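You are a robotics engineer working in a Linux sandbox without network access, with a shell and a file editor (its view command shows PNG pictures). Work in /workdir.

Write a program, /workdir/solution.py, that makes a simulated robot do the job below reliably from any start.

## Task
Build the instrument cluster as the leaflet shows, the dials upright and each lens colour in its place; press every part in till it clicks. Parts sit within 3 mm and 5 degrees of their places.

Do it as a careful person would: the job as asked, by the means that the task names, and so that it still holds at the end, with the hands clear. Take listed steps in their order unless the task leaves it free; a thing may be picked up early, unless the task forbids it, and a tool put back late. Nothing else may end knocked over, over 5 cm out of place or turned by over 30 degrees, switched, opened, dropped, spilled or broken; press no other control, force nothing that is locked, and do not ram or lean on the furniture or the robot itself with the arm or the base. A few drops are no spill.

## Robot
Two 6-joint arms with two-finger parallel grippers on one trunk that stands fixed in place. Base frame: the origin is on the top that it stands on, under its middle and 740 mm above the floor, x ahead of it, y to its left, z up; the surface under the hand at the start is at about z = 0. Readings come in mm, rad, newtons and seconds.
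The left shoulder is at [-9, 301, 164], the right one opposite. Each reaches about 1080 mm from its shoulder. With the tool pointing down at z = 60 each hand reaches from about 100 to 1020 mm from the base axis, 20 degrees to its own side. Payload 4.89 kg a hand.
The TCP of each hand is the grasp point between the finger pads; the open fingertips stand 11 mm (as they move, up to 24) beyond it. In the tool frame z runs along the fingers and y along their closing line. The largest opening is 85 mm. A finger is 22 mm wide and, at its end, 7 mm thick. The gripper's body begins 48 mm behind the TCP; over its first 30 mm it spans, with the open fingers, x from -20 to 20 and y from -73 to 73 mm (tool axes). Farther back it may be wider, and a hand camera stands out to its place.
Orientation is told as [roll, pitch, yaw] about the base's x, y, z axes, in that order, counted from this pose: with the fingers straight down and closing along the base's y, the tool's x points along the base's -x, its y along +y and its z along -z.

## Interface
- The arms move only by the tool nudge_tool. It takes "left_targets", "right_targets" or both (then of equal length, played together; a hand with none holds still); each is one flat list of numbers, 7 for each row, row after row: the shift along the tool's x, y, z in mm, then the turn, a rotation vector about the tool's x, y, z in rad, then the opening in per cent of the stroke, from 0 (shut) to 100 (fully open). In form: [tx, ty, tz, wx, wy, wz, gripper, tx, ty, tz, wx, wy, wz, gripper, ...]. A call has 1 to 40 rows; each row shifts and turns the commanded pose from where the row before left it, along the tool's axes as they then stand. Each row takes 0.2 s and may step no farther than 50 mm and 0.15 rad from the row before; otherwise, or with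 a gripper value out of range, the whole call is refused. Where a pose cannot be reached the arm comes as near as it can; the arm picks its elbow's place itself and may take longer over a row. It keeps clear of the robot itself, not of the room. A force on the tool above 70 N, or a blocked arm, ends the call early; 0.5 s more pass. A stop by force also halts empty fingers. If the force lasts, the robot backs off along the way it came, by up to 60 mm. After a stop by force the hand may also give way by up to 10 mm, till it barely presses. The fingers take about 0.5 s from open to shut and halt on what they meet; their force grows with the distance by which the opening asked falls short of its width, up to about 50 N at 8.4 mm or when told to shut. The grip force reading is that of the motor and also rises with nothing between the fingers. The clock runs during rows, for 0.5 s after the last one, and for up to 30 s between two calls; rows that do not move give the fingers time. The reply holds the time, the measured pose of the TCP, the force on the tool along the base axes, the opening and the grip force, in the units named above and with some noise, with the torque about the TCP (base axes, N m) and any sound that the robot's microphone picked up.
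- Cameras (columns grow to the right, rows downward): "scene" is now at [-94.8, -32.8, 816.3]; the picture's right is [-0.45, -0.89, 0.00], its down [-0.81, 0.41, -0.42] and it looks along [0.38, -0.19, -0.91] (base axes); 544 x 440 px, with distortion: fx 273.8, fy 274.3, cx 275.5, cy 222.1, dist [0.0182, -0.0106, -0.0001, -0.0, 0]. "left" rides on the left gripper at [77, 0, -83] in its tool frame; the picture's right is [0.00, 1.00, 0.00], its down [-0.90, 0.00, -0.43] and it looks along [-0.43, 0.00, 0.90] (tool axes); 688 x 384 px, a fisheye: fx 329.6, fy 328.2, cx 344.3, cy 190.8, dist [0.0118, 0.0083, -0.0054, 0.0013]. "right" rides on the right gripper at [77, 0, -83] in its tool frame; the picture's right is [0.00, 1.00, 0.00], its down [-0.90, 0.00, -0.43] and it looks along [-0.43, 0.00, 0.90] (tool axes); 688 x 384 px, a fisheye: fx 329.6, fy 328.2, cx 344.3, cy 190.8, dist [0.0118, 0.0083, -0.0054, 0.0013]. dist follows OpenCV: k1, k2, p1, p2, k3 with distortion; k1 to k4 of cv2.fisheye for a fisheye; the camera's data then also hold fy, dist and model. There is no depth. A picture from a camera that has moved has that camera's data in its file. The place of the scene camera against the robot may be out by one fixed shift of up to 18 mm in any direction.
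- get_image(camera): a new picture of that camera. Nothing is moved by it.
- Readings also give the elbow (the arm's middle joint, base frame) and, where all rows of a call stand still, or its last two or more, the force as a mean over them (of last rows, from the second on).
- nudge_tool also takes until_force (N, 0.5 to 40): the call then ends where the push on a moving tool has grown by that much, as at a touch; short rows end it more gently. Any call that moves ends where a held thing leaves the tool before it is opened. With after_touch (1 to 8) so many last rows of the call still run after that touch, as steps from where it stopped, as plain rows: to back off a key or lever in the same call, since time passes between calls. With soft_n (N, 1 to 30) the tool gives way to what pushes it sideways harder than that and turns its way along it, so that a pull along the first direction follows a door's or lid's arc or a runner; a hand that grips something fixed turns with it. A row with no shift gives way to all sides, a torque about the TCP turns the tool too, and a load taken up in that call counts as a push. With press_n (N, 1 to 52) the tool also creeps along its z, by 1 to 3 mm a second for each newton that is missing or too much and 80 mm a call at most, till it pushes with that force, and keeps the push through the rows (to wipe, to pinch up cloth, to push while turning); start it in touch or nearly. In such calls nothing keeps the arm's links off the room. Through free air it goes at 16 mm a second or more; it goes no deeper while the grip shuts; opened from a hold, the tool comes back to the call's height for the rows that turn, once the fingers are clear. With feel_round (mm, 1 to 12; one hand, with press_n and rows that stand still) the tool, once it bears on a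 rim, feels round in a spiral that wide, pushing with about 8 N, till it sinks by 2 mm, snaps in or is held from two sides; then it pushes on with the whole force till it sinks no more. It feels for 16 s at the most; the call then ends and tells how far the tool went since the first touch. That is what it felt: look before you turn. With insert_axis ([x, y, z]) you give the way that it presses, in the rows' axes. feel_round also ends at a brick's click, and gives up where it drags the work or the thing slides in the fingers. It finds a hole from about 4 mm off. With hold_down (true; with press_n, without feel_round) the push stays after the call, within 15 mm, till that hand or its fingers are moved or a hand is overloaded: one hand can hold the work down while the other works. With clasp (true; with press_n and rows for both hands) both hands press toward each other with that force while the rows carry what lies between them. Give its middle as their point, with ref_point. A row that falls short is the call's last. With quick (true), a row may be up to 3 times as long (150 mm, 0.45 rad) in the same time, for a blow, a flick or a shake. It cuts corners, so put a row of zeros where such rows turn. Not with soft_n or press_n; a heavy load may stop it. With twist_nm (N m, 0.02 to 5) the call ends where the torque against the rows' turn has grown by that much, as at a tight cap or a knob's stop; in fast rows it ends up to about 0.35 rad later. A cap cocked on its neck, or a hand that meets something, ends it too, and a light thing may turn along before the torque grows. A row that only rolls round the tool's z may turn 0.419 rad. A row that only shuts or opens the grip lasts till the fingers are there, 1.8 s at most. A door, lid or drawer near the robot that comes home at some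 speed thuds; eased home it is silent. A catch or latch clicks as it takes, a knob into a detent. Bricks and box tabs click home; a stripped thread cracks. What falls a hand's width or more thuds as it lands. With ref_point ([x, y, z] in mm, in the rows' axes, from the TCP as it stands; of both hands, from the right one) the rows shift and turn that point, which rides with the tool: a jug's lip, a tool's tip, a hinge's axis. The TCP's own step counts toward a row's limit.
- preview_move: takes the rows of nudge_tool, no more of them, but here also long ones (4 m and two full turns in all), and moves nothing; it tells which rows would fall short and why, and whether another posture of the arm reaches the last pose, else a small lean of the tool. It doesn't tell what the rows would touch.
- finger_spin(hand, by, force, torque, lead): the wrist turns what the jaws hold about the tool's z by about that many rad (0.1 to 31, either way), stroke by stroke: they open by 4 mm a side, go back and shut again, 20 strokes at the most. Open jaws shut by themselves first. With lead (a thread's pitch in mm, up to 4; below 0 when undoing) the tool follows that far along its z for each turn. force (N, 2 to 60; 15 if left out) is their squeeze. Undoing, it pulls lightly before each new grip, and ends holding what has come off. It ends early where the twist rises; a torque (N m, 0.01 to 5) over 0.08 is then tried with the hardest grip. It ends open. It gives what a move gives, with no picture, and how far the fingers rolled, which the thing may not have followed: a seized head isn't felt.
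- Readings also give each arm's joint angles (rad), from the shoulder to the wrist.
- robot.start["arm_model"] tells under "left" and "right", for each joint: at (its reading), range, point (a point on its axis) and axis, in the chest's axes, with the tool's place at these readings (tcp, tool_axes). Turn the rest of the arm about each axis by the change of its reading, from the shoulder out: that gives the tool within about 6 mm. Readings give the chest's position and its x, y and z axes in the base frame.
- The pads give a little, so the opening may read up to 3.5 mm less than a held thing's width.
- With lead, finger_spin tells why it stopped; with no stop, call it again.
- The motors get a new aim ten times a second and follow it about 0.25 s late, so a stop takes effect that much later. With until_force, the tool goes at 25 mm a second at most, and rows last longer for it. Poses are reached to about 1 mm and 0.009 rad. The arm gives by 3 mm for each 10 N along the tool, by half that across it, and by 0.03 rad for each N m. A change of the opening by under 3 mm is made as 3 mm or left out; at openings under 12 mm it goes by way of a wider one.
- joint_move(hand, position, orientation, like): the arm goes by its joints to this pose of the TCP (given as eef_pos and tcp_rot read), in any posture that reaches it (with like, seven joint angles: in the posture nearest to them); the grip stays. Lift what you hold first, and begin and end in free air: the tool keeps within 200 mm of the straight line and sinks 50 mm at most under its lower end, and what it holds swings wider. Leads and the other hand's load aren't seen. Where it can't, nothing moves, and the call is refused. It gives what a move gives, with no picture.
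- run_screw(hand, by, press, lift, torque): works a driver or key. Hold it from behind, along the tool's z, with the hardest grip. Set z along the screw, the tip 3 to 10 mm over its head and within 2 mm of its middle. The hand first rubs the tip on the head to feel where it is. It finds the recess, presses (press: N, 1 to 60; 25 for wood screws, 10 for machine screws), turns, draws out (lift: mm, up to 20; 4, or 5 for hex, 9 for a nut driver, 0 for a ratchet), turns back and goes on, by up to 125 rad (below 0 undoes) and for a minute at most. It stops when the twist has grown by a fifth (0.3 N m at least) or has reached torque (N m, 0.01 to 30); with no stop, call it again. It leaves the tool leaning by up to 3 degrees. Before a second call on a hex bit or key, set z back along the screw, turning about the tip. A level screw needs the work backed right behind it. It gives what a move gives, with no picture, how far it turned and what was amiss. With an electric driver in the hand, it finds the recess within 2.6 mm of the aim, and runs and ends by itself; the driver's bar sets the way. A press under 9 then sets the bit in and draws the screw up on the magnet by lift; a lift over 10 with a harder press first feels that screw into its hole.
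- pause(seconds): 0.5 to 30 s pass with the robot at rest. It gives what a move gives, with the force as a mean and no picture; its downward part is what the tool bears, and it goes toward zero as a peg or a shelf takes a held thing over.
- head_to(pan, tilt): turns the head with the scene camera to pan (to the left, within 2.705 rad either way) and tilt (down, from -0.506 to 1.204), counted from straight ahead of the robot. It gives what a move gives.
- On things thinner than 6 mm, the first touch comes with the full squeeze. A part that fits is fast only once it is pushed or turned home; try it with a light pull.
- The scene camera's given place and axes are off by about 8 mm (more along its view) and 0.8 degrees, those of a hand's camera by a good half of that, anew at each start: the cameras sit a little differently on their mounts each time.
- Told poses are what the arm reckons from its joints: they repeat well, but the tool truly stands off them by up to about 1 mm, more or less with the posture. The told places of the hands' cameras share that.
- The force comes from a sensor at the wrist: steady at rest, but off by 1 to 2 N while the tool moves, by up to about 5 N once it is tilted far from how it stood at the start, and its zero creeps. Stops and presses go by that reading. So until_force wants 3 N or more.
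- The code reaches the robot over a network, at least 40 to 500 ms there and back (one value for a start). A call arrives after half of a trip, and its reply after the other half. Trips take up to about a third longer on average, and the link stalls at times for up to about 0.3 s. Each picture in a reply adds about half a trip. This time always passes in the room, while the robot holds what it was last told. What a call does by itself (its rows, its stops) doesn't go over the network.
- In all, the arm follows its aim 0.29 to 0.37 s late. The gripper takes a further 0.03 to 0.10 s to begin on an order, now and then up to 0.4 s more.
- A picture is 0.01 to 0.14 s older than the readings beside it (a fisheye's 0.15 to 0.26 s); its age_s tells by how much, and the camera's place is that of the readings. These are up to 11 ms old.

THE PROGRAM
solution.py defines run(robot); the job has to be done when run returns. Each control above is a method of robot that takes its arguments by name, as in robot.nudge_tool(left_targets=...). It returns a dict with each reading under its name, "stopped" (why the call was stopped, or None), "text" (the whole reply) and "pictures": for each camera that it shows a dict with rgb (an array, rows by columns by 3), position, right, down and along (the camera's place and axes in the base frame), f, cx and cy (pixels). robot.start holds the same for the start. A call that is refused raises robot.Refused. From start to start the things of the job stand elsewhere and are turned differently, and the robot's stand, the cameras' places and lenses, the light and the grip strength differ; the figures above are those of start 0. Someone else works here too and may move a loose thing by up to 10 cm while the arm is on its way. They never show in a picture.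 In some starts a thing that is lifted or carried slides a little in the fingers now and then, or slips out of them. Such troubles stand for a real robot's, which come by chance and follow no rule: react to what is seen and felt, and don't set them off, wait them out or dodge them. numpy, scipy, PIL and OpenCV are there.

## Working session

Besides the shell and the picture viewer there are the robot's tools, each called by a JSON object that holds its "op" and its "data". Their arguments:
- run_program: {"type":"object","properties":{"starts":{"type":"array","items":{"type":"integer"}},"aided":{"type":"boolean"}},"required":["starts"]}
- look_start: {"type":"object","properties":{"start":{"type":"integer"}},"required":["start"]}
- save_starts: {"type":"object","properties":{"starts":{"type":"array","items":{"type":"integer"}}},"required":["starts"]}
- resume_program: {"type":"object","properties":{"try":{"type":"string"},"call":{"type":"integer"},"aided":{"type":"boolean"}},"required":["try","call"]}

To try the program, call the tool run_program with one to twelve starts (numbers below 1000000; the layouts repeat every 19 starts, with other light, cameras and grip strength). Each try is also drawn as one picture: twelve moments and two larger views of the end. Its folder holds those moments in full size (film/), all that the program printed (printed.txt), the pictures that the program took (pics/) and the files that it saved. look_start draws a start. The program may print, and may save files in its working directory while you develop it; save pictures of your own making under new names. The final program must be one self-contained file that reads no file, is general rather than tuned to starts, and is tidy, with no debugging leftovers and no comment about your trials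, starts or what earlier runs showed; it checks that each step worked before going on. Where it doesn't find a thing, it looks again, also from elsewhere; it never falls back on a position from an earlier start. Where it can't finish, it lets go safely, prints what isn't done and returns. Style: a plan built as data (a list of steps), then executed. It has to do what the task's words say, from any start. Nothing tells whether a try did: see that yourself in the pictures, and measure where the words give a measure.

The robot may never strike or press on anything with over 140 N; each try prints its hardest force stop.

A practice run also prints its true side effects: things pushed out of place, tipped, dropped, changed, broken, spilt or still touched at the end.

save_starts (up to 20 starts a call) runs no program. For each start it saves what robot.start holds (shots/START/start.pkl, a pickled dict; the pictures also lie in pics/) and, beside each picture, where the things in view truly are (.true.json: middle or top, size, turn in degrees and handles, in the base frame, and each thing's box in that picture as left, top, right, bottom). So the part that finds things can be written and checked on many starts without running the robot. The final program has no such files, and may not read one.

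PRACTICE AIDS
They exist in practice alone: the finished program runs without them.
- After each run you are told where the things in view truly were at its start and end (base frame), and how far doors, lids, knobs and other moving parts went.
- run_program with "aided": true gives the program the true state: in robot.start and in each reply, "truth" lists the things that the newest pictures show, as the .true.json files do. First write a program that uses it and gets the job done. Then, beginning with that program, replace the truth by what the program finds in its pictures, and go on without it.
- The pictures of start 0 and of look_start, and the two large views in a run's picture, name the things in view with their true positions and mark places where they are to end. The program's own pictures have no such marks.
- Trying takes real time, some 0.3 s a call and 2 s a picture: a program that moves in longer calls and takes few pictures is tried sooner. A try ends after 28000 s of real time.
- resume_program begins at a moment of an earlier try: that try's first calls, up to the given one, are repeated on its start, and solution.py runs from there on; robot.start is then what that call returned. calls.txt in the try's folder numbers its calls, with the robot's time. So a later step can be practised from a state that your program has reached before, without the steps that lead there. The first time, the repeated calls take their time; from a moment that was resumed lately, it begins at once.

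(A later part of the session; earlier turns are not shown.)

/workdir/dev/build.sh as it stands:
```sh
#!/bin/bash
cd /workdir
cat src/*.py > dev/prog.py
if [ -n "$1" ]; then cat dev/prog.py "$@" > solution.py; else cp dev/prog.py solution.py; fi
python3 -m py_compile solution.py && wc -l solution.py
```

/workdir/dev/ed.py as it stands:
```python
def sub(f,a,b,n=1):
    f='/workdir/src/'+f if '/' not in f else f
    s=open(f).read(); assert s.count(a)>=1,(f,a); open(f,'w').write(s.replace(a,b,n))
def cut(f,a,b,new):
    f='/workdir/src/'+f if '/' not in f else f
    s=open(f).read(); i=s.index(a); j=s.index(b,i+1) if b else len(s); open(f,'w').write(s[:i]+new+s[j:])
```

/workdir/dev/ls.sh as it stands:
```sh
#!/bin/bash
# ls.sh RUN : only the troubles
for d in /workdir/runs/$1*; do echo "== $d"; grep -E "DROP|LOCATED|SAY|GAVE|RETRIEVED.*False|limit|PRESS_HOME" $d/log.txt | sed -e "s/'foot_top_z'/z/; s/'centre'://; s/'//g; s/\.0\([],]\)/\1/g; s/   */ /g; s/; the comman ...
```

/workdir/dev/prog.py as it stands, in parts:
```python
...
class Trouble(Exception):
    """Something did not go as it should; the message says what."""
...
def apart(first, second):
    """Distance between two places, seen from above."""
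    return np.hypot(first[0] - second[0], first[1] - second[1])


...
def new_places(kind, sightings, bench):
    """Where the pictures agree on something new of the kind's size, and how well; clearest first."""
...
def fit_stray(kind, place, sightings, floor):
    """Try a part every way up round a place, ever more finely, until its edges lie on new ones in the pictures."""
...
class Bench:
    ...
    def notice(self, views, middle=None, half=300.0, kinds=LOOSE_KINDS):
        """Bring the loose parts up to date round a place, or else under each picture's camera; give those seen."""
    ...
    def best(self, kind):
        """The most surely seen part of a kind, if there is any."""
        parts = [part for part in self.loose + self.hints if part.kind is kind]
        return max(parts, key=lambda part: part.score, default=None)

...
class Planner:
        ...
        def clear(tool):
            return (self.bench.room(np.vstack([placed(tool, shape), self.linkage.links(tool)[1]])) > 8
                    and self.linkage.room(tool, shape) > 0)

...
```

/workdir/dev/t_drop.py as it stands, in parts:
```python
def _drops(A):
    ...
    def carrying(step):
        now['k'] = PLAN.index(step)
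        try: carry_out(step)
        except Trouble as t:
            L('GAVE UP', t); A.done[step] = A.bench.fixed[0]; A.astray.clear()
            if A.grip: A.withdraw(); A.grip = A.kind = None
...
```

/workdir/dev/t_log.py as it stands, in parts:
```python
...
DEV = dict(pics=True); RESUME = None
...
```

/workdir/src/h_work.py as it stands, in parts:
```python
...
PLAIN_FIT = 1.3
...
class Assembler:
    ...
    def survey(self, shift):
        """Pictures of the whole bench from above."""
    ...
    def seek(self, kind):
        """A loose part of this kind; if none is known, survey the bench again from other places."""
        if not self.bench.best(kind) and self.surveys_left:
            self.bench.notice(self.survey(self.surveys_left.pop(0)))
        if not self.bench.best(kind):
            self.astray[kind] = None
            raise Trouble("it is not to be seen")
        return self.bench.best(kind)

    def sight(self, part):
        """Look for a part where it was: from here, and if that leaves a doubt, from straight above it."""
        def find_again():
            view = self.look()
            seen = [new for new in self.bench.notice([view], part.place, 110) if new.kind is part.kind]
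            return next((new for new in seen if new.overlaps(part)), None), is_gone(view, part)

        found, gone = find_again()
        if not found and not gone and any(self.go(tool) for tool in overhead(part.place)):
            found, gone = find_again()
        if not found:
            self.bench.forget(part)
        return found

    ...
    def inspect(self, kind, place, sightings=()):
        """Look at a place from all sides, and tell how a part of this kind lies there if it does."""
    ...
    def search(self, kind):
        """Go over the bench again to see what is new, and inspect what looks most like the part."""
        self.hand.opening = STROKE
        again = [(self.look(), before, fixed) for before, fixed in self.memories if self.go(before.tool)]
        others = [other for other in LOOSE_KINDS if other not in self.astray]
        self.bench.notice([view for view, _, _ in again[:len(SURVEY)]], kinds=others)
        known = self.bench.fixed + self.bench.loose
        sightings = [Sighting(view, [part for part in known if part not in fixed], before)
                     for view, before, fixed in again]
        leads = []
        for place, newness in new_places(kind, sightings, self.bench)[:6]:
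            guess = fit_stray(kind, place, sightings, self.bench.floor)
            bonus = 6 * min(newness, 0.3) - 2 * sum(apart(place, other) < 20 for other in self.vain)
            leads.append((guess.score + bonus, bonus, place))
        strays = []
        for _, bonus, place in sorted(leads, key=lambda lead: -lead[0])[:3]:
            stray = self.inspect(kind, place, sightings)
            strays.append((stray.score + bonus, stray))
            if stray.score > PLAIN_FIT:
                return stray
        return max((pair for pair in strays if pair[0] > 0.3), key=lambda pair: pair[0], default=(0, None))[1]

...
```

```bash
cd /workdir/dev; python3 - <<'E'
from ed import *
cut('h_work.py','''        if not self.bench.best(kind) and self.surveys_left:''','''    def sight(self''','''        if not self.bench.best(kind):
            if self.surveys_left:
                self.bench.notice(self.survey(self.surveys_left.pop(0)))
            if all(part.kind is not kind for part in self.bench.loose):
                self.astray[kind] = None
                raise Trouble("it is not to be seen")
        return self.bench.best(kind)

''')
sub('h_work.py','''inspect what looks most like the part."""
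''','''inspect what looks most like the part."""
        def promise(stray, newness):
            failures = sum(apart(stray.middle, place) < 20 for place in self.vain)
            return (stray.score + 6 * min(newness, 0.3)) / (1 + failures)

''',1)
cut('h_work.py','''        leads = []
''','''        return max((pair for pair in strays''','''        leads, strays = new_places(kind, sightings, self.bench)[:6], []
        leads.sort(key=lambda lead: -promise(fit_stray(kind, lead[0], sightings, self.bench.floor), lead[1]))
        for place, newness in leads[:3]:
            stray = self.inspect(kind, place, sightings)
            if stray.score > PLAIN_FIT:
                return stray
            strays.append((promise(stray, newness), stray))
''')
sub('/workdir/dev/t_drop.py',"A.done[step] = A.bench.fixed[0]; A.astray.clear()","raise")
E
cd ..; dev/build.sh; grep -n "def search" -A24 src/h_work.py; dev/lg.sh 068_start160 | sed -n '/^ 2[5-9][0-9]/p' | cut -c1-200; dev/lg.sh 068_start162 | sed -n '/^ *\(7[6-9][0-9]\|8[0-4][0-9]\) /p' | cut -c1-200;  grep -h -B3 "came down on" runs/068_start16[13]/log.txt | cut -c1-170
```

```text
2035 solution.py
343:    def search(self, kind):
344-        """Go over the bench again to see what is new, and inspect what looks most like the part."""
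345-        def promise(stray, newness):
346-            failures = sum(apart(stray.middle, place) < 20 for place in self.vain)
347-            return (stray.score + 6 * min(newness, 0.3)) / (1 + failures)
348-
349-        self.hand.opening = STROKE
350-        again = [(self.look(), before, fixed) for before, fixed in self.memories if self.go(before.tool)]
351-        others = [other for other in LOOSE_KINDS if other not in self.astray]
352-        self.bench.notice([view for view, _, _ in again[:len(SURVEY)]], kinds=others)
353-        known = self.bench.fixed + self.bench.loose
354-        sightings = [Sighting(view, [part for part in known if part not in fixed], before)
355-                     for view, before, fixed in again]
356-        leads, strays = new_places(kind, sightings, self.bench)[:6], []
357-        leads.sort(key=lambda lead: -promise(fit_stray(kind, lead[0], sightings, self.bench.floor), lead[1]))
358-        for place, newness in leads[:3]:
359-            stray = self.inspect(kind, place, sightings)
360-            if stray.score > PLAIN_FIT:
361-                return stray
362-            strays.append((promise(stray, newness), stray))
363-        return max((pair for pair in strays if pair[0] > 0.3), key=lambda pair: pair[0], default=(0, None))[1]
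364-
365-    def locate(self, kind):
366-        """Find a stray: where it was last, or else anywhere on the bench."""
367-        if self.astray[kind] is not None:
 259 458 take at [ 247 -332 1] DRAG[11. 38. 0.] az-253 lean0.60 w0 fit0 edge0 room5.0 free40 score 0.99
 262 464 down miss [-0.7 0.5 0.3] bulb free40
 263 466 {'press_n': 8} [ 246.9 -321.6 37.7] F [-0. 2. 6.] w 0.0 [] 
 264 470 {'press_n': 8} [ 257.6 -283.5 26.3] F [-2. -4. 8.] w 0.0 [] 
 273 483 preview: right hand would fall short: row 8, 9 (row 8: the arm would meet the robot's body; short by 26.0 mm and 0.0 rad; no clear posture 
 274 483 preview: right hand would fall short: row 8, 9 (row 8: the arm would meet the robot's body; short by 26.0 mm and 0.0 rad; no clear posture 
 275 483 SAY The bulb for socket 1: the hand cannot get at it.
 765 1324 LOCATED orange lens [ 270.4 -288.3 7.3] axis [0. 0. 1.] tilt 0 score 2.2 TRUE {'centre': [270.0, -289.0, 8.0], 'yaw': 52.0, 'tilt': 180, 'foot_top_z': [0.0, 16.0]} cpu 142
 765 1324 RETRIEVED orange lens False
 769 1336 take at [ 438 -322 1] az0 lean0.00 w22 fit1 edge0 room5.0 free40 score 0.75
 772 1342 down miss [ 0.4 -0.4 -0.1] orange lens free40
 774 1343 gripped 22.1
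 778 1352 {'until_force': 5} [ 306.8 -190.4 78.1] F [0. 0. 1.] w 22.1 [] TOUCH
 778 1352 lowered at [ 307 -191 43] az59 lean0.00 w22 fit1 edge0 room2.7 free40 miss [-0.5 -0. 4.5]
 779 1358 {'press_n': 35, 'feel_round': 4} [ 306.4 -191.6 74.3] F [-1. -1. 2.] w 22.1 ['heard: snap'] SANK
 780 1360 release miss [-0.6 -0.7 0.7] F [-0. -0. 1.]
 783 1363 STEP blue lens hole 3
 787 1370 take at [ 389 -448 1] az-29 lean0.00 w22 fit1 edge0 room5.0 free40 score 0.89
 790 1377 down miss [0.2 0.1 0.4] blue lens free40
 792 1378 gripped 22.1
 795 1386 {'until_force': 5} [ 307.5 -255.2 75.9] F [-1. -0. 2.] w 22.1 [] TOUCH
 795 1386 lowered at [ 307 -255 43] az60 lean0.00 w22 fit1 edge0 room3.1 free40 miss [ 0.1 -0.5 1.8]
 796 1393 {'press_n': 35, 'feel_round': 4} [ 306.8 -255.6 74.7] F [1. 0. 3.] w 22.1 ['heard: snap'] SANK
 797 1394 release miss [-0.2 -0.2 0.6] F [1. 0. 1.]
 800 1397 STEP orange lens hole 5
 804 1404 take at [ 270 -288 1] az0 lean0.07 w22 fit0 edge1 room2.6 free40 score 0.77
 809 1413 down miss [-0.3 -0. 0. ] orange lens free40
 811 1415 gripped 20.1
 814 1422 {'until_force': 5} [ 433.5 -360.2 34.5] F [1. 0. 2.] w 20.1 [] TOUCH
 814 1422 lowered at [ 440 -360 1] az0 lean0.07 w22 fit0 edge0 room5.0 free40 miss [-0.1 -0.2 -0.1]
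 814 1422 release miss [-0.1 -0.1 -0.1] F [1. 0. 2.]
 821 1429 take at [ 438 -359 1] az-15 lean0.00 w22 fit1 edge0 room5.0 free40 score 1.00
 824 1435 down miss [-0.4 -0.1 -0.6] orange lens free40
 826 1437 gripped 21.8
 829 1443 {'until_force': 5} [ 307.1 -318.4 77.6] F [1. 0. 1.] w 21.8 [] TOUCH
 829 1443 lowered at [ 307 -319 43] az-59 lean0.00 w22 fit1 edge0 room2.3 free40 miss [ 0.1 -0. 4.4]
 830 1450 {'press_n': 35, 'feel_round': 4} [ 304.7 -321.8 78.5] F [ 1. -0. 2.] w 21.8 [] SANK
 831 1453 {'press_n': 52} [ 305.3 -321.3 77.2] F [-12. 5. 52.] w 22.1 [] 
 832 1455 SAY The orange lens for hole 5: it does not enter.
 838 1465 {'until_force': 5} [ 399.5 -420.2 30.1] F [-0. 0. 2.] w 21.8 [] TOUCH
 838 1465 lowered at [ 400 -420 1] az-15 lean0.00 w22 fit1 edge0 room5.0 free40 miss [-0.1 -0.2 -0.6]
 838 1465 release miss [-0. -0.1 -0.6] F [-0. 0. 2.]
 841 1468 LOCATE orange lens cpu 152
 237   464   release miss [-0.2  0.3  0.1] F [-1. -1.  1.]
 245   480   take at [ 400 -419    1] az-120 lean1.05 w12 fit1 edge0 room5.0 free40 score 0.93
 248   487     {'until_force': 5} [ 388.6 -436.5   30.1] F [-0. -2.  0.] w 25.7 [] stopped in row 7 (right hand): the force on the tool changed by as much as was asked; t
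 249   489   SAY The bulb for socket 4: the fingers came down on something.
--
 294   591 STEP bulb socket 3
 298   599   take at [ 400 -419    1] az-119 lean1.05 w12 fit1 edge0 room5.0 free40 score 0.92
 302   608     {'until_force': 5} [ 389.4 -437.2   30.9] F [-0. -2. -0.] w 25.9 [] stopped in row 7 (right hand): the force on the tool changed by as much as was asked; t
 303   609   SAY The bulb for socket 3: the fingers came down on something.
--
 256   445   RETRIEVED bulb False
 260   454   take at [327  58   1] az30 lean0.00 w12 fit0 edge0 room5.0 free40 score 1.00
 263   460     {'until_force': 5} [322.5  56.2  36.8] F [0. 0. 1.] w 25.9 [] stopped in row 6 (right hand): the force on the tool changed by as much as was asked; the com
 264   461   SAY The bulb for socket 3: the fingers came down on something.
```

```bash
cd /workdir; cat > dev/t_drop2.py <<'E'
DEV.update(drops=4, late=0.15, wild=0.5, quiet=True, pool=[3, 5, 6, 7, 7, 7, 8, 9, 11, 14])
E
dev/build.sh dev/t_log.py dev/t_drop.py dev/t_drop2.py
```

```text
2173 solution.py
```

{"op": "run_program", "data": {"starts": [165,166,167,168,169,170,171,172], "aided": true}}

```text
start 165: the program ran to its end; ended at 2106 s after 1273 calls; force stops 0; side effects: none; picture: runs/069_start165/film.png
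truly, at the start (base frame, mm): warning bulb middle [158.0, -248.0, 6.0], turned 8.0 degrees; warning bulb middle [403.0, -330.0, 6.0], turned 174.0 degrees; warning bulb middle [460.0, -362.0, 6.0], turned 39.0 degrees; warning bulb middle [174.0, -388.0, 6.0], turned 174.0 degrees; warning bulb middle [252.0, -516.0, 6.0], turned 109.0 degrees; speedometer middle [338.0, -58.0, 13.0], turned -179.0 degrees; fuel gauge middle [227.0, -69.0, 13.0], turned 25.0 degrees; cluster cover middle [337.0, -470.0, 20.0], turned -87.0 degrees; large bezel middle [433.0, -127.0, 7.0], turned 111.0 degrees; small bezel middle [470.0, 23.0, 7.0], turned 119.0 degrees; orange lens middle [62.0, -251.0, 8.0], turned 86.0 degrees; green lens middle [103.0, -318.0, 8.0], turned 137.0 degrees; blue lens middle [452.0, -299.0, 8.0], turned 103.0 degrees; red lens middle [434.0, -245.0, 8.0], turned 75.0 degrees; orange lens middle [439.0, -413.0, 8.0], turned -31.0 degrees; clutch spring middle [285.0, -741.0, 12.0], turned -90.0 degrees
truly, at the end (base frame, mm): warning bulb middle [307.0, -255.0, 32.0], turned 59.0 degrees; warning bulb middle [307.0, -191.0, 32.0], turned -73.0 degrees; warning bulb middle [307.0, -223.0, 32.0], turned 60.0 degrees; warning bulb middle [307.0, -319.0, 32.0], turned 58.0 degrees; warning bulb middle [307.0, -287.0, 32.0], turned 62.0 degrees; speedometer middle [356.0, -220.0, 29.0], turned -89.0 degrees; fuel gauge middle [356.0, -297.0, 29.0], turned -89.0 degrees; cluster cover middle [339.0, -255.0, 42.0], turned -90.0 degrees; large bezel middle [354.0, -220.0, 50.0], turned 128.0 degrees; small bezel middle [354.0, -297.0, 50.0], turned 90.0 degrees; orange lens middle [307.0, -191.0, 51.0], turned -123.0 degrees; green lens middle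 [307.0, -223.0, 51.0], turned 114.0 degrees; blue lens middle [307.0, -255.0, 51.0], turned 163.0 degrees; red lens middle [307.0, -287.0, 51.0], turned 83.0 degrees; orange lens middle [307.0, -319.0, 51.0], turned 128.0 degrees; leaflet middle [612.0, -236.0, 133.0], turned -89.0 degrees

start 166: the program ran to its end; ended at 3133 s after 1893 calls; force stops 0; side effects: none; picture: runs/069_start166/film.png
truly, at the start (base frame, mm): warning bulb middle [338.0, -291.0, 6.0], turned 86.0 degrees; warning bulb middle [20.0, -297.0, 6.0], turned 7.0 degrees; warning bulb middle [254.0, 85.0, 6.0], turned -130.0 degrees; warning bulb middle [415.0, -272.0, 6.0], turned -161.0 degrees; warning bulb middle [403.0, -329.0, 6.0], turned -47.0 degrees; speedometer middle [148.0, -5.0, 13.0], turned 151.0 degrees; fuel gauge middle [386.0, -92.0, 13.0], turned -26.0 degrees; cluster cover middle [232.0, -393.0, 20.0], turned -113.0 degrees; large bezel middle [89.0, -257.0, 7.0], turned -106.0 degrees; small bezel middle [50.0, 86.0, 7.0], turned 93.0 degrees; orange lens middle [349.0, -358.0, 8.0], turned -42.0 degrees; green lens middle [434.0, -232.0, 8.0], turned 106.0 degrees; blue lens middle [371.0, -201.0, 8.0], turned 137.0 degrees; red lens middle [408.0, -418.0, 8.0], turned -20.0 degrees; orange lens middle [438.0, -483.0, 8.0], turned 120.0 degrees; leaflet middle [568.0, -220.0, 133.0], turned -91.0 degrees
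truly, at the end (base frame, mm): warning bulb middle [257.0, -141.0, 32.0], turned -31.0 degrees; warning bulb middle [257.0, -173.0, 32.0], turned -47.0 degrees; warning bulb middle [257.0, -205.0, 32.0], turned 59.0 degrees; warning bulb middle [257.0, -269.0, 32.0], turned 61.0 degrees; speedometer middle [306.0, -170.0, 29.0], turned -88.0 degrees; fuel gauge middle [306.0, -247.0, 29.0], turned -90.0 degrees; cluster cover middle [289.0, -205.0, 42.0], turned -90.0 degrees; orange lens middle [349.0, -358.0, 8.0], turned -42.0 degrees; green lens middle [434.0, -232.0, 8.0], turned 106.0 degrees; blue lens middle [371.0, -201.0, 8.0], turned 137.0 degrees; red lens middle [408.0, -418.0, 8.0], turned -20.0 degrees; orange lens middle [438.0, -483.0, 8.0], turned 120.0 degrees; friction plate middle [225.0, -585.0, 12.0], turned -90.0 degrees; friction plate middle [92.0, -585.0, 12.0], turned -90.0 degrees; clutch spring middle [183.0, -691.0, 12.0], turned -90.0 degrees; clutch spring middle [235.0, -691.0, 12.0], turned -90.0 degrees

start 167: the program ran to its end; ended at 2006 s after 1110 calls; force stops 0; side effects: none; picture: runs/069_start167/film.png
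truly, at the start (base frame, mm): warning bulb middle [276.0, 25.0, 6.0], turned 151.0 degrees; warning bulb middle [246.0, -165.0, 6.0], turned -135.0 degrees; warning bulb middle [271.0, -323.0, 6.0], turned 146.0 degrees; warning bulb middle [94.0, -166.0, 6.0], turned 93.0 degrees; warning bulb middle [386.0, -379.0, 6.0], turned 78.0 degrees; speedometer middle [268.0, -48.0, 13.0], turned -168.0 degrees; fuel gauge middle [71.0, -97.0, 13.0], turned -84.0 degrees; cluster cover middle [254.0, -467.0, 20.0], turned -6.0 degrees; large bezel middle [386.0, -102.0, 7.0], turned -1.0 degrees; small bezel middle [399.0, -9.0, 7.0], turned 150.0 degrees; orange lens middle [169.0, -122.0, 8.0], turned 50.0 degrees; green lens middle [140.0, -295.0, 8.0], turned -8.0 degrees; blue lens middle [180.0, -232.0, 8.0], turned 67.0 degrees; red lens middle [453.0, -384.0, 8.0], turned -158.0 degrees; orange lens middle [436.0, -163.0, 8.0], turned 127.0 degrees; footrest nut middle [313.0, 85.0, 7.0], turned -90.0 degrees
truly, at the end (base frame, mm): warning bulb middle [307.0, -287.0, 32.0], turned 60.0 degrees; warning bulb middle [307.0, -223.0, 32.0], turned -91.0 degrees; warning bulb middle [307.0, -255.0, 32.0], turned 59.0 degrees; warning bulb middle [307.0, -319.0, 32.0], turned 60.0 degrees; speedometer middle [356.0, -220.0, 29.0], turned -89.0 degrees; fuel gauge middle [356.0, -297.0, 29.0], turned -89.0 degrees; cluster cover middle [339.0, -255.0, 42.0], turned -90.0 degrees; large bezel middle [354.0, -220.0, 50.0], turned -76.0 degrees; small bezel middle [354.0, -297.0, 50.0], turned 122.0 degrees; orange lens middle [307.0, -319.0, 51.0], turned -68.0 degrees; green lens middle [307.0, -223.0, 51.0], turned 98.0 degrees; blue lens middle [307.0, -255.0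, 51.0], turned 112.0 degrees; red lens middle [307.0, -287.0, 51.0], turned -145.0 degrees; orange lens middle [307.0, -191.0, 51.0], turned 52.0 degrees; leaflet middle [618.0, -289.0, 133.0], turned -92.0 degrees; friction plate middle [275.0, -635.0, 12.0], turned -90.0 degrees

start 168: the program ran to its end; ended at 1807 s after 1118 calls; force stops 0; side effects: none; picture: runs/069_start168/film.png
truly, at the start (base frame, mm): warning bulb middle [413.0, -350.0, 6.0], turned -143.0 degrees; warning bulb middle [458.0, -346.0, 6.0], turned 162.0 degrees; warning bulb middle [517.0, -506.0, 6.0], turned 152.0 degrees; warning bulb middle [80.0, -115.0, 6.0], turned 49.0 degrees; warning bulb middle [271.0, -127.0, 6.0], turned 96.0 degrees; speedometer middle [198.0, -108.0, 13.0], turned 121.0 degrees; fuel gauge middle [321.0, -76.0, 13.0], turned 1.0 degrees; cluster cover middle [267.0, -466.0, 20.0], turned -93.0 degrees; large bezel middle [457.0, -182.0, 7.0], turned -170.0 degrees; small bezel middle [285.0, 13.0, 7.0], turned -24.0 degrees; orange lens middle [442.0, -399.0, 8.0], turned -74.0 degrees; green lens middle [260.0, -310.0, 8.0], turned -52.0 degrees; blue lens middle [473.0, -247.0, 8.0], turned 35.0 degrees; red lens middle [403.0, -468.0, 8.0], turned -59.0 degrees; orange lens middle [133.0, -290.0, 8.0], turned -104.0 degrees; clutch spring middle [337.0, -741.0, 12.0], turned -90.0 degrees
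truly, at the end (base frame, mm): warning bulb middle [307.0, -255.0, 32.0], turned 59.0 degrees; warning bulb middle [307.0, -319.0, 32.0], turned 58.0 degrees; warning bulb middle [307.0, -223.0, 32.0], turned 59.0 degrees; warning bulb middle [307.0, -191.0, 32.0], turned 59.0 degrees; warning bulb middle [307.0, -287.0, 32.0], turned 58.0 degrees; speedometer middle [356.0, -220.0, 29.0], turned -89.0 degrees; fuel gauge middle [356.0, -297.0, 29.0], turned -90.0 degrees; cluster cover middle [339.0, -255.0, 42.0], turned -90.0 degrees; large bezel middle [354.0, -220.0, 50.0], turned -96.0 degrees; small bezel middle [354.0, -297.0, 50.0], turned -62.0 degrees; orange lens middle [307.0, -319.0, 51.0], turned 168.0 degrees; green lens middle [307.0, -223.0, 51.0], turned -36.0 degrees; blue lens middle [307.0, -255.0, 51.0], turned 108.0 degrees; red lens middle [307.0, -287.0, 51.0], turned -21.0 degrees; orange lens middle [307.0, -191.0, 51.0], turned 38.0 degrees; leaflet middle [623.0, -254.0, 133.0], turned -91.0 degrees

start 169: the program ran to its end; ended at 1999 s after 1019 calls; force stops 1, the hardest at 70 N; side effects: none; picture: runs/069_start169/film.png
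truly, at the start (base frame, mm): warning bulb middle [276.0, -70.0, 6.0], turned -12.0 degrees; warning bulb middle [139.0, -161.0, 6.0], turned -117.0 degrees; warning bulb middle [307.0, 27.0, 6.0], turned -145.0 degrees; warning bulb middle [493.0, -475.0, 6.0], turned -42.0 degrees; warning bulb middle [122.0, -205.0, 6.0], turned -71.0 degrees; speedometer middle [433.0, 83.0, 13.0], turned 41.0 degrees; fuel gauge middle [226.0, 6.0, 13.0], turned 168.0 degrees; cluster cover middle [280.0, -425.0, 20.0], turned -90.0 degrees; large bezel middle [250.0, 99.0, 7.0], turned 179.0 degrees; small bezel middle [48.0, -104.0, 7.0], turned 166.0 degrees; orange lens middle [475.0, -351.0, 8.0], turned -34.0 degrees; green lens middle [427.0, -237.0, 8.0], turned -107.0 degrees; blue lens middle [372.0, -362.0, 8.0], turned -11.0 degrees; red lens middle [77.0, -288.0, 8.0], turned -164.0 degrees; orange lens middle [463.0, -173.0, 8.0], turned 47.0 degrees; leaflet middle [616.0, -207.0, 133.0], turned -92.0 degrees
truly, at the end (base frame, mm): warning bulb middle [307.0, -237.0, 32.0], turned 60.0 degrees; warning bulb middle [307.0, -205.0, 32.0], turned 59.0 degrees; warning bulb middle [307.0, -141.0, 32.0], turned -67.0 degrees; warning bulb middle [307.0, -173.0, 32.0], turned -129.0 degrees; warning bulb middle [307.0, -269.0, 32.0], turned 59.0 degrees; speedometer middle [356.0, -170.0, 29.0], turned -89.0 degrees; fuel gauge middle [356.0, -247.0, 29.0], turned -87.0 degrees; cluster cover middle [339.0, -205.0, 42.0], turned -90.0 degrees; large bezel middle [354.0, -170.0, 50.0], turned 136.0 degrees; small bezel middle [354.0, -247.0, 50.0], turned 70.0 degrees; orange lens middle [307.0, -269.0, 51.0], turned 153.0 degrees; green lens middle [307.0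, -173.0, 51.0], turned -98.0 degrees; blue lens middle [307.0, -205.0, 51.0], turned 64.0 degrees; red lens middle [307.0, -237.0, 51.0], turned 120.0 degrees; orange lens middle [307.0, -141.0, 51.0], turned 92.0 degrees; leaflet middle [616.0, -207.0, 133.0], turned -92.0 degrees

start 170: the program ran to its end; ended at 2223 s after 1177 calls; force stops 0; side effects: none; picture: runs/069_start170/film.png
truly, at the start (base frame, mm): warning bulb middle [392.0, -17.0, 6.0], turned 147.0 degrees; warning bulb middle [373.0, -407.0, 6.0], turned -28.0 degrees; warning bulb middle [412.0, -284.0, 6.0], turned 7.0 degrees; warning bulb middle [168.0, -22.0, 6.0], turned 71.0 degrees; warning bulb middle [416.0, -375.0, 6.0], turned 143.0 degrees; speedometer middle [279.0, -55.0, 13.0], turned -135.0 degrees; fuel gauge middle [152.0, -171.0, 13.0], turned 14.0 degrees; cluster cover middle [248.0, -465.0, 20.0], turned -85.0 degrees; large bezel middle [165.0, -316.0, 7.0], turned 94.0 degrees; small bezel middle [431.0, -106.0, 7.0], turned -17.0 degrees; orange lens middle [454.0, -489.0, 8.0], turned -156.0 degrees; green lens middle [434.0, -220.0, 8.0], turned 157.0 degrees; blue lens middle [112.0, -250.0, 8.0], turned 88.0 degrees; red lens middle [484.0, -381.0, 8.0], turned -130.0 degrees; orange lens middle [463.0, -286.0, 8.0], turned -5.0 degrees; friction plate middle [408.0, -635.0, 12.0], turned -90.0 degrees
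truly, at the end (base frame, mm): warning bulb middle [307.0, -287.0, 32.0], turned 58.0 degrees; warning bulb middle [307.0, -191.0, 32.0], turned -73.0 degrees; warning bulb middle [307.0, -255.0, 32.0], turned 58.0 degrees; warning bulb middle [307.0, -223.0, 32.0], turned 75.0 degrees; warning bulb middle [307.0, -319.0, 32.0], turned 59.0 degrees; speedometer middle [356.0, -220.0, 29.0], turned -90.0 degrees; fuel gauge middle [356.0, -297.0, 29.0], turned -90.0 degrees; cluster cover middle [339.0, -255.0, 42.0], turned -90.0 degrees; large bezel middle [354.0, -220.0, 50.0], turned -90.0 degrees; small bezel middle [354.0, -297.0, 50.0], turned -49.0 degrees; orange lens middle [307.0, -191.0, 51.0], turned 174.0 degrees; green lens middle [307.0, -223.0, 51.0], turned 157.0 degrees; blue lens middle [307.0, -255.0, 51.0], turned 118.0 degrees; red lens middle [307.0, -287.0, 51.0], turned -114.0 degrees; orange lens middle [307.0, -319.0, 51.0], turned -64.0 degrees; leaflet middle [626.0, -323.0, 133.0], turned -91.0 degrees

start 171: the program ran to its end; ended at 1675 s after 1004 calls; force stops 0; side effects: none; picture: runs/069_start171/film.png
truly, at the start (base frame, mm): warning bulb middle [368.0, 99.0, 6.0], turned -45.0 degrees; warning bulb middle [354.0, -319.0, 6.0], turned 156.0 degrees; warning bulb middle [412.0, -371.0, 6.0], turned 52.0 degrees; warning bulb middle [448.0, -488.0, 6.0], turned -88.0 degrees; warning bulb middle [399.0, -438.0, 6.0], turned 173.0 degrees; speedometer middle [99.0, -220.0, 13.0], turned 104.0 degrees; fuel gauge middle [254.0, -45.0, 13.0], turned -24.0 degrees; cluster cover middle [224.0, -412.0, 20.0], turned -90.0 degrees; large bezel middle [138.0, -1.0, 7.0], turned -162.0 degrees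; small bezel middle [372.0, -30.0, 7.0], turned -131.0 degrees; orange lens middle [189.0, -70.0, 8.0], turned 28.0 degrees; green lens middle [381.0, -257.0, 8.0], turned -155.0 degrees; blue lens middle [369.0, -201.0, 8.0], turned 49.0 degrees; red lens middle [350.0, -465.0, 8.0], turned 76.0 degrees; orange lens middle [59.0, -290.0, 8.0], turned -147.0 degrees; leaflet middle [572.0, -141.0, 133.0], turned -87.0 degrees
truly, at the end (base frame, mm): warning bulb middle [257.0, -205.0, 32.0], turned 60.0 degrees; warning bulb middle [257.0, -237.0, 32.0], turned 59.0 degrees; warning bulb middle [257.0, -173.0, 32.0], turned -14.0 degrees; warning bulb middle [257.0, -269.0, 32.0], turned 61.0 degrees; warning bulb middle [257.0, -141.0, 32.0], turned -29.0 degrees; speedometer middle [306.0, -170.0, 29.0], turned -90.0 degrees; fuel gauge middle [306.0, -247.0, 29.0], turned -90.0 degrees; cluster cover middle [289.0, -205.0, 42.0], turned -90.0 degrees; large bezel middle [304.0, -170.0, 50.0], turned 66.0 degrees; small bezel middle [304.0, -247.0, 50.0], turned -144.0 degrees; orange lens middle [257.0, -269.0, 51.0], turned 43.0 degrees; green lens middle [257.0, -173.0, 51.0], turned -144.0 degrees; blue lens middle [257.0, -205.0, 51.0], turned 122.0 degrees; red lens middle [257.0, -237.0, 51.0], turned 133.0 degrees; orange lens middle [258.0, -141.0, 51.0], turned 48.0 degrees; leaflet middle [572.0, -141.0, 133.0], turned -87.0 degrees

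start 172: the program ran to its end; ended at 2791 s after 1821 calls; force stops 0; side effects: none; picture: runs/069_start172/film.png
truly, at the start (base frame, mm): warning bulb middle [372.0, -549.0, 6.0], turned 87.0 degrees; warning bulb middle [137.0, -163.0, 6.0], turned -65.0 degrees; warning bulb middle [178.0, -226.0, 6.0], turned 170.0 degrees; warning bulb middle [222.0, -374.0, 6.0], turned 46.0 degrees; warning bulb middle [131.0, -326.0, 6.0], turned -70.0 degrees; speedometer middle [221.0, -161.0, 13.0], turned -116.0 degrees; fuel gauge middle [340.0, -258.0, 13.0], turned 54.0 degrees; cluster cover middle [107.0, -567.0, 20.0], turned 175.0 degrees; large bezel middle [338.0, -163.0, 7.0], turned 163.0 degrees; small bezel middle [387.0, -409.0, 7.0], turned -114.0 degrees; orange lens middle [124.0, -281.0, 8.0], turned -69.0 degrees; green lens middle [345.0, -588.0, 8.0], turned -179.0 degrees; blue lens middle [268.0, -647.0, 8.0], turned 17.0 degrees; red lens middle [397.0, -659.0, 8.0], turned 10.0 degrees; orange lens middle [421.0, -545.0, 8.0], turned -163.0 degrees; clutch spring middle [183.0, -891.0, 12.0], turned -90.0 degrees
truly, at the end (base frame, mm): warning bulb middle [257.0, -405.0, 32.0], turned 13.0 degrees; warning bulb middle [257.0, -373.0, 32.0], turned 59.0 degrees; warning bulb middle [267.0, -358.0, 23.0], turned -165.0 degrees; speedometer middle [221.0, -161.0, 13.0], turned -116.0 degrees; fuel gauge middle [340.0, -258.0, 13.0], turned 54.0 degrees; cluster cover middle [107.0, -567.0, 20.0], turned 175.0 degrees; large bezel middle [338.0, -163.0, 7.0], turned 163.0 degrees; small bezel middle [387.0, -409.0, 7.0], turned -114.0 degrees; orange lens middle [124.0, -281.0, 8.0], turned -69.0 degrees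; green lens middle [345.0, -588.0, 8.0], turned -179.0 degrees; blue lens middle [268.0, -647.0, 8.0], turned 17.0 degrees; red lens middle [397.0, -659.0, 8.0], turned 10.0 degrees; orange lens middle [421.0, -545.0, 8.0], turned -163.0 degrees; leaflet middle [571.0, -422.0, 133.0], turned -92.0 degrees; friction plate middle [358.0, -785.0, 12.0], turned -90.0 degrees; friction plate middle [225.0, -785.0, 12.0], turned -90.0 degrees
```

```bash
cd /workdir; dev/ls.sh 069_start166 | grep -v "left the tool" | grep -v RETRIEVED | cut -c1-175; dev/ls.sh 069_start172 | grep -v "left the tool" | grep -v RETRIEVED | cut -c1-175; dev/ls.sh 069 | grep -E "^==|limit|^ *[0-9]+ +[0-9]+   [a-z]" | grep -v "left the tool" | awk '/^==/{skip=/166|172/} !skip' | cut -c1-150; grep -c DROP runs/069*/log.txt | tr '\n' ' '
```

```text
== /workdir/runs/069_start166
 122 206   the fingers closed to 0 mm instead of 12.
 239 417 DROP bulb from [300. 39. 32.]
 340 572 LOCATED bulb [297.2 61.8 7.3] axis [-0.35 -0.93 0.08] tilt 0 score 3.2 TRUE { [298, 62, 6], yaw: -21, tilt: 90, z: [-2, 15]}
 491 841 DROP cover from [296. -90. 59.]
 589 989 LOCATED cover [299. -84.3 41.4] axis [ 0.36 0.84 -0.4 ] tilt 0 score 3.8 TRUE { [299, -84, 40], yaw: -23, tilt: 24, z: [0, 80]}
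 623 1049 LOCATED cover [360.7 -20.6 21.4] axis [0.87 0.5 0. ] tilt 0 score 5.5 TRUE { [362, -20, 20], yaw: -60, tilt: 0, z: [0, 40]}
 665 1122 PRESS_HOME cover True
 736 1241 DROP small bezel from [ 296. -185. 101.]
 818 1373 LOCATED small bezel [606.9 119.4 30.2] axis [-0.66 0.65 0.37] tilt 68 score 0.9 TRUE { [294, -194, 62], yaw: -20, tilt: 24, z: [45, 79]}
 818 1373   the hand cannot get at it.
 897 1504 LOCATED small bezel [609.2 123.9 27.9] axis [-0.66 0.65 0.37] tilt 68 score 0.9 TRUE { [294, -194, 62], yaw: -20, tilt: 24, z: [45, 79]}
 897 1504   the hand cannot get at it.
 976 1637 LOCATED small bezel [ 504. -259. 64.1] axis [ 0.97 -0.07 0.24] tilt 76 score -0.3 TRUE { [294, -194, 62], yaw: -20, tilt: 24, z: [45, 79]}
 984 1658   the fingers closed to 0 mm instead of 48.
1071 1797 LOCATED small bezel [ 499.8 -382.3 59.3] axis [0.96 0. 0.27] tilt 75 score -0.7 TRUE { [294, -194, 62], yaw: -20, tilt: 24, z: [45, 79]}
1081 1815   the fingers closed to 0 mm instead of 48.
1168 1955 LOCATED small bezel [ 500.6 -382.6 58. ] axis [0.96 0. 0.27] tilt 75 score -0.6 TRUE { [294, -195, 62], yaw: -20, tilt: 22, z: [46, 78]}
1182 1978   the fingers closed to 0 mm instead of 48.
1261 2106 LOCATED small bezel [ 509.6 -272.9 58.2] axis [ 0.97 -0.11 0.23] tilt 77 score -0.5 TRUE { [294, -195, 62], yaw: -20, tilt: 22, z: [46, 78]}
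1261 2106   the hand cannot get at it.
1340 2244 LOCATED small bezel [ 494.3 -357.3 56.5] axis [0.76 0. 0.65] tilt 49 score -1.2 TRUE { [294, -196, 62], yaw: -21, tilt: 22, z: [46, 77]}
1351 2263   the fingers closed to 0 mm instead of 48.
1430 2395 LOCATED small bezel [ 506.6 -151.8 53.2] axis [ 0.98 -0.08 0.2 ] tilt 78 score -1.2 TRUE { [294, -195, 62], yaw: -20, tilt: 22, z: [46, 78]}
1430 2395   the hand cannot get at it.
1509 2528 LOCATED small bezel [ 510.8 -264.7 58.5] axis [ 0.96 -0.07 0.27] tilt 74 score -0.6 TRUE { [294, -196, 62], yaw: -21, tilt: 22, z: [46, 77]}
1509 2528   the hand cannot get at it.
1588 2658 LOCATED small bezel [ 309.7 -192.7 28. ] axis [-0.81 0. 0.59] tilt 54 score -1.4 TRUE { [294, -196, 62], yaw: -21, tilt: 22, z: [46, 77]}
1588 2658   the hand cannot get at it.
1679 2801 LOCATED small bezel [ 500.6 -382.1 58. ] axis [ 0.96 -0.04 0.27] tilt 75 score -0.6 TRUE { [294, -196, 62], yaw: -21, tilt: 22, z: [46, 77]}
1688 2818   the fingers closed to 0 mm instead of 48.
1758 2922 LOCATED small bezel [ 493.6 -357.8 57.2] axis [0.76 0. 0.65] tilt 49 score -1.1 TRUE { [294, -196, 62], yaw: -21, tilt: 22, z: [46, 77]}
1767 2939   the fingers closed to 0 mm instead of 48.
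1850 3072   it is not to be found.
1889 3112   it is not to be seen.
1891 3131 GAVE UP the small bezel would not go into the right window
1891 3131 SAY Stopped: the small bezel would not go into the right window.
1893 3132 SAY Not done: the small bezel is not in the right window.
1893 3132 SAY Not done: the green lens is not in hole 2.
1893 3132 SAY Not done: the red lens is not in hole 4.
1893 3132 SAY Not done: the orange lens is not in hole 1.
1893 3132 SAY Not done: the blue lens is not in hole 3.
1893 3132 SAY Not done: the orange lens is not in hole 5.
1893 3132 SAY calls 1893 clock 3132.5
== /workdir/runs/069_start172
 200 359 DROP bulb from [ 254. -378. 48.]
 314 531   it is not to be found.
 416 699   it is not to be seen.
 498 838 LOCATED bulb [ 489.8 -597.5 54.2] axis [-0.61 0.31 0.73] tilt -47 score 0.8 TRUE { [257, -469, 32], yaw: 59, tilt: 0, z: [20, 44]}
 510 857   the fingers closed to 0 mm instead of 12.
 596 983 LOCATED bulb [ 510.4 -494.3 53.3] axis [-0.73 0.04 0.68] tilt -43 score 0.8 TRUE { [257, -469, 32], yaw: 59, tilt: 0, z: [20, 44]}
 596 983   the hand cannot get at it.
 682 1106 LOCATED bulb [ 489.8 -569. 54.7] axis [-0.63 0.26 0.73] tilt -47 score 0.3 TRUE { [257, -469, 32], yaw: 59, tilt: 0, z: [20, 44]}
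 692 1124   the fingers closed to 0 mm instead of 12.
 778 1247 LOCATED bulb [ 489.8 -597.4 53.6] axis [-0.63 0.35 0.7 ] tilt -44 score 0.7 TRUE { [257, -469, 32], yaw: 59, tilt: 0, z: [20, 44]}
 787 1263   the fingers closed to 0 mm instead of 12.
 873 1389 LOCATED bulb [ 500.2 -571.2 42.7] axis [-0.67 0.04 0.74] tilt -48 score 0.6 TRUE { [257, -469, 32], yaw: 59, tilt: 0, z: [20, 44]}
 873 1389   the hand cannot get at it.
 959 1516 LOCATED bulb [ 511.1 -494.8 52.6] axis [ 0.74 0. -0.67] tilt 42 score -0.2 TRUE { [257, -469, 32], yaw: 59, tilt: 0, z: [20, 44]}
 959 1516   the hand cannot get at it.
1062 1664 LOCATED bulb [ 266.8 -357.8 23.6] axis [-0.12 0.98 -0.12] tilt 0 score -0.6 TRUE { [267, -358, 23], yaw: -165, tilt: 98, z: [13, 33]}
1062 1664   the hand cannot get at it.
1166 1813 LOCATED bulb [ 510.4 -494.8 53.8] axis [-0.71 0.08 0.7 ] tilt -44 score 0.5 TRUE { [257, -469, 32], yaw: 59, tilt: 0, z: [20, 44]}
1166 1813   the hand cannot get at it.
1252 1940 LOCATED bulb [ 506.3 -370.9 52.9] axis [-0.06 -0.42 -0.9 ] tilt 65 score -0.8 TRUE { [267, -358, 23], yaw: -165, tilt: 98, z: [13, 33]}
1252 1940   the hand cannot get at it.
1338 2065 LOCATED bulb [ 489.6 -597.2 54.7] axis [-0.62 0.3 0.73] tilt -47 score 0.9 TRUE { [257, -469, 32], yaw: 59, tilt: 0, z: [20, 44]}
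1352 2094   the fingers closed to 0 mm instead of 12.
1438 2224 LOCATED bulb [ 495.5 -571. 48.9] axis [ 0.62 -0.04 -0.78] tilt 52 score 0.0 TRUE { [257, -469, 32], yaw: 59, tilt: 0, z: [20, 44]}
1453 2252   the fingers closed to 0 mm instead of 9.
1539 2381 LOCATED bulb [ 506. -370.4 53.8] axis [-0.01 -0.36 -0.93] tilt 69 score -0.6 TRUE { [267, -358, 23], yaw: -165, tilt: 98, z: [13, 33]}
1539 2381   the hand cannot get at it.
1625 2505 LOCATED bulb [ 489.6 -597.9 53.1] axis [-0.62 0.3 0.73] tilt -47 score 0.7 TRUE { [257, -469, 32], yaw: 59, tilt: 0, z: [20, 44]}
1636 2523   the fingers closed to 0 mm instead of 12.
1722 2647 LOCATED bulb [ 510.4 -494.8 53.3] axis [-0.7 0.08 0.71] tilt -45 score 0.6 TRUE { [257, -469, 32], yaw: 59, tilt: 0, z: [20, 44]}
1722 2647   the hand cannot get at it.
1808 2772 LOCATED bulb [ 490.5 -569.5 53.6] axis [-0.65 0.28 0.71] tilt -45 score 0.2 TRUE { [257, -469, 32], yaw: 59, tilt: 0, z: [20, 44]}
1817 2787   the fingers closed to 0 mm instead of 12.
1819 2789 GAVE UP the bulb would not go into socket 1
1819 2789 SAY Stopped: the bulb would not go into socket 1.
1821 2791 SAY Not done: the bulb is not in socket 1.
1821 2791 SAY Not done: the speedometer is not in the left well.
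1821 2791 SAY Not done: the fuel gauge is not in the right well.
1821 2791 SAY Not done: the cover is not in the housing.
1821 2791 SAY Not done: the large bezel is not in the left window.
1821 2791 SAY Not done: the small bezel is not in the right window.
1821 2791 SAY Not done: the green lens is not in hole 2.
1821 2791 SAY Not done: the red lens is not in hole 4.
1821 2791 SAY Not done: the orange lens is not in hole 1.
1821 2791 SAY Not done: the blue lens is not in hole 3.
1821 2791 SAY Not done: the orange lens is not in hole 5.
1821 2791 SAY calls 1821 clock 2790.6
== /workdir/runs/069_start165
== /workdir/runs/069_start167
== /workdir/runs/069_start168
== /workdir/runs/069_start169
 120 240   the fingers closed to 0 mm instead of 12.
 665 1302 {press_n: 52} [ 354.5 -246.7 80.1] F [-0. 0. 1.] w 36.4 [heard: snap] stopped in row 9 (right hand): the force on the tool passed its limit 
== /workdir/runs/069_start170
== /workdir/runs/069_start171
 488 846   it slipped out of the fingers.
runs/069_start165/log.txt:4 runs/069_start166/log.txt:3 runs/069_start167/log.txt:4 runs/069_start168/log.txt:4 runs/069_start169/log.txt:4 runs/069_start170/log.txt:4 runs/069_start171/log.txt:1 runs/069_start172/log.txt:1 
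```

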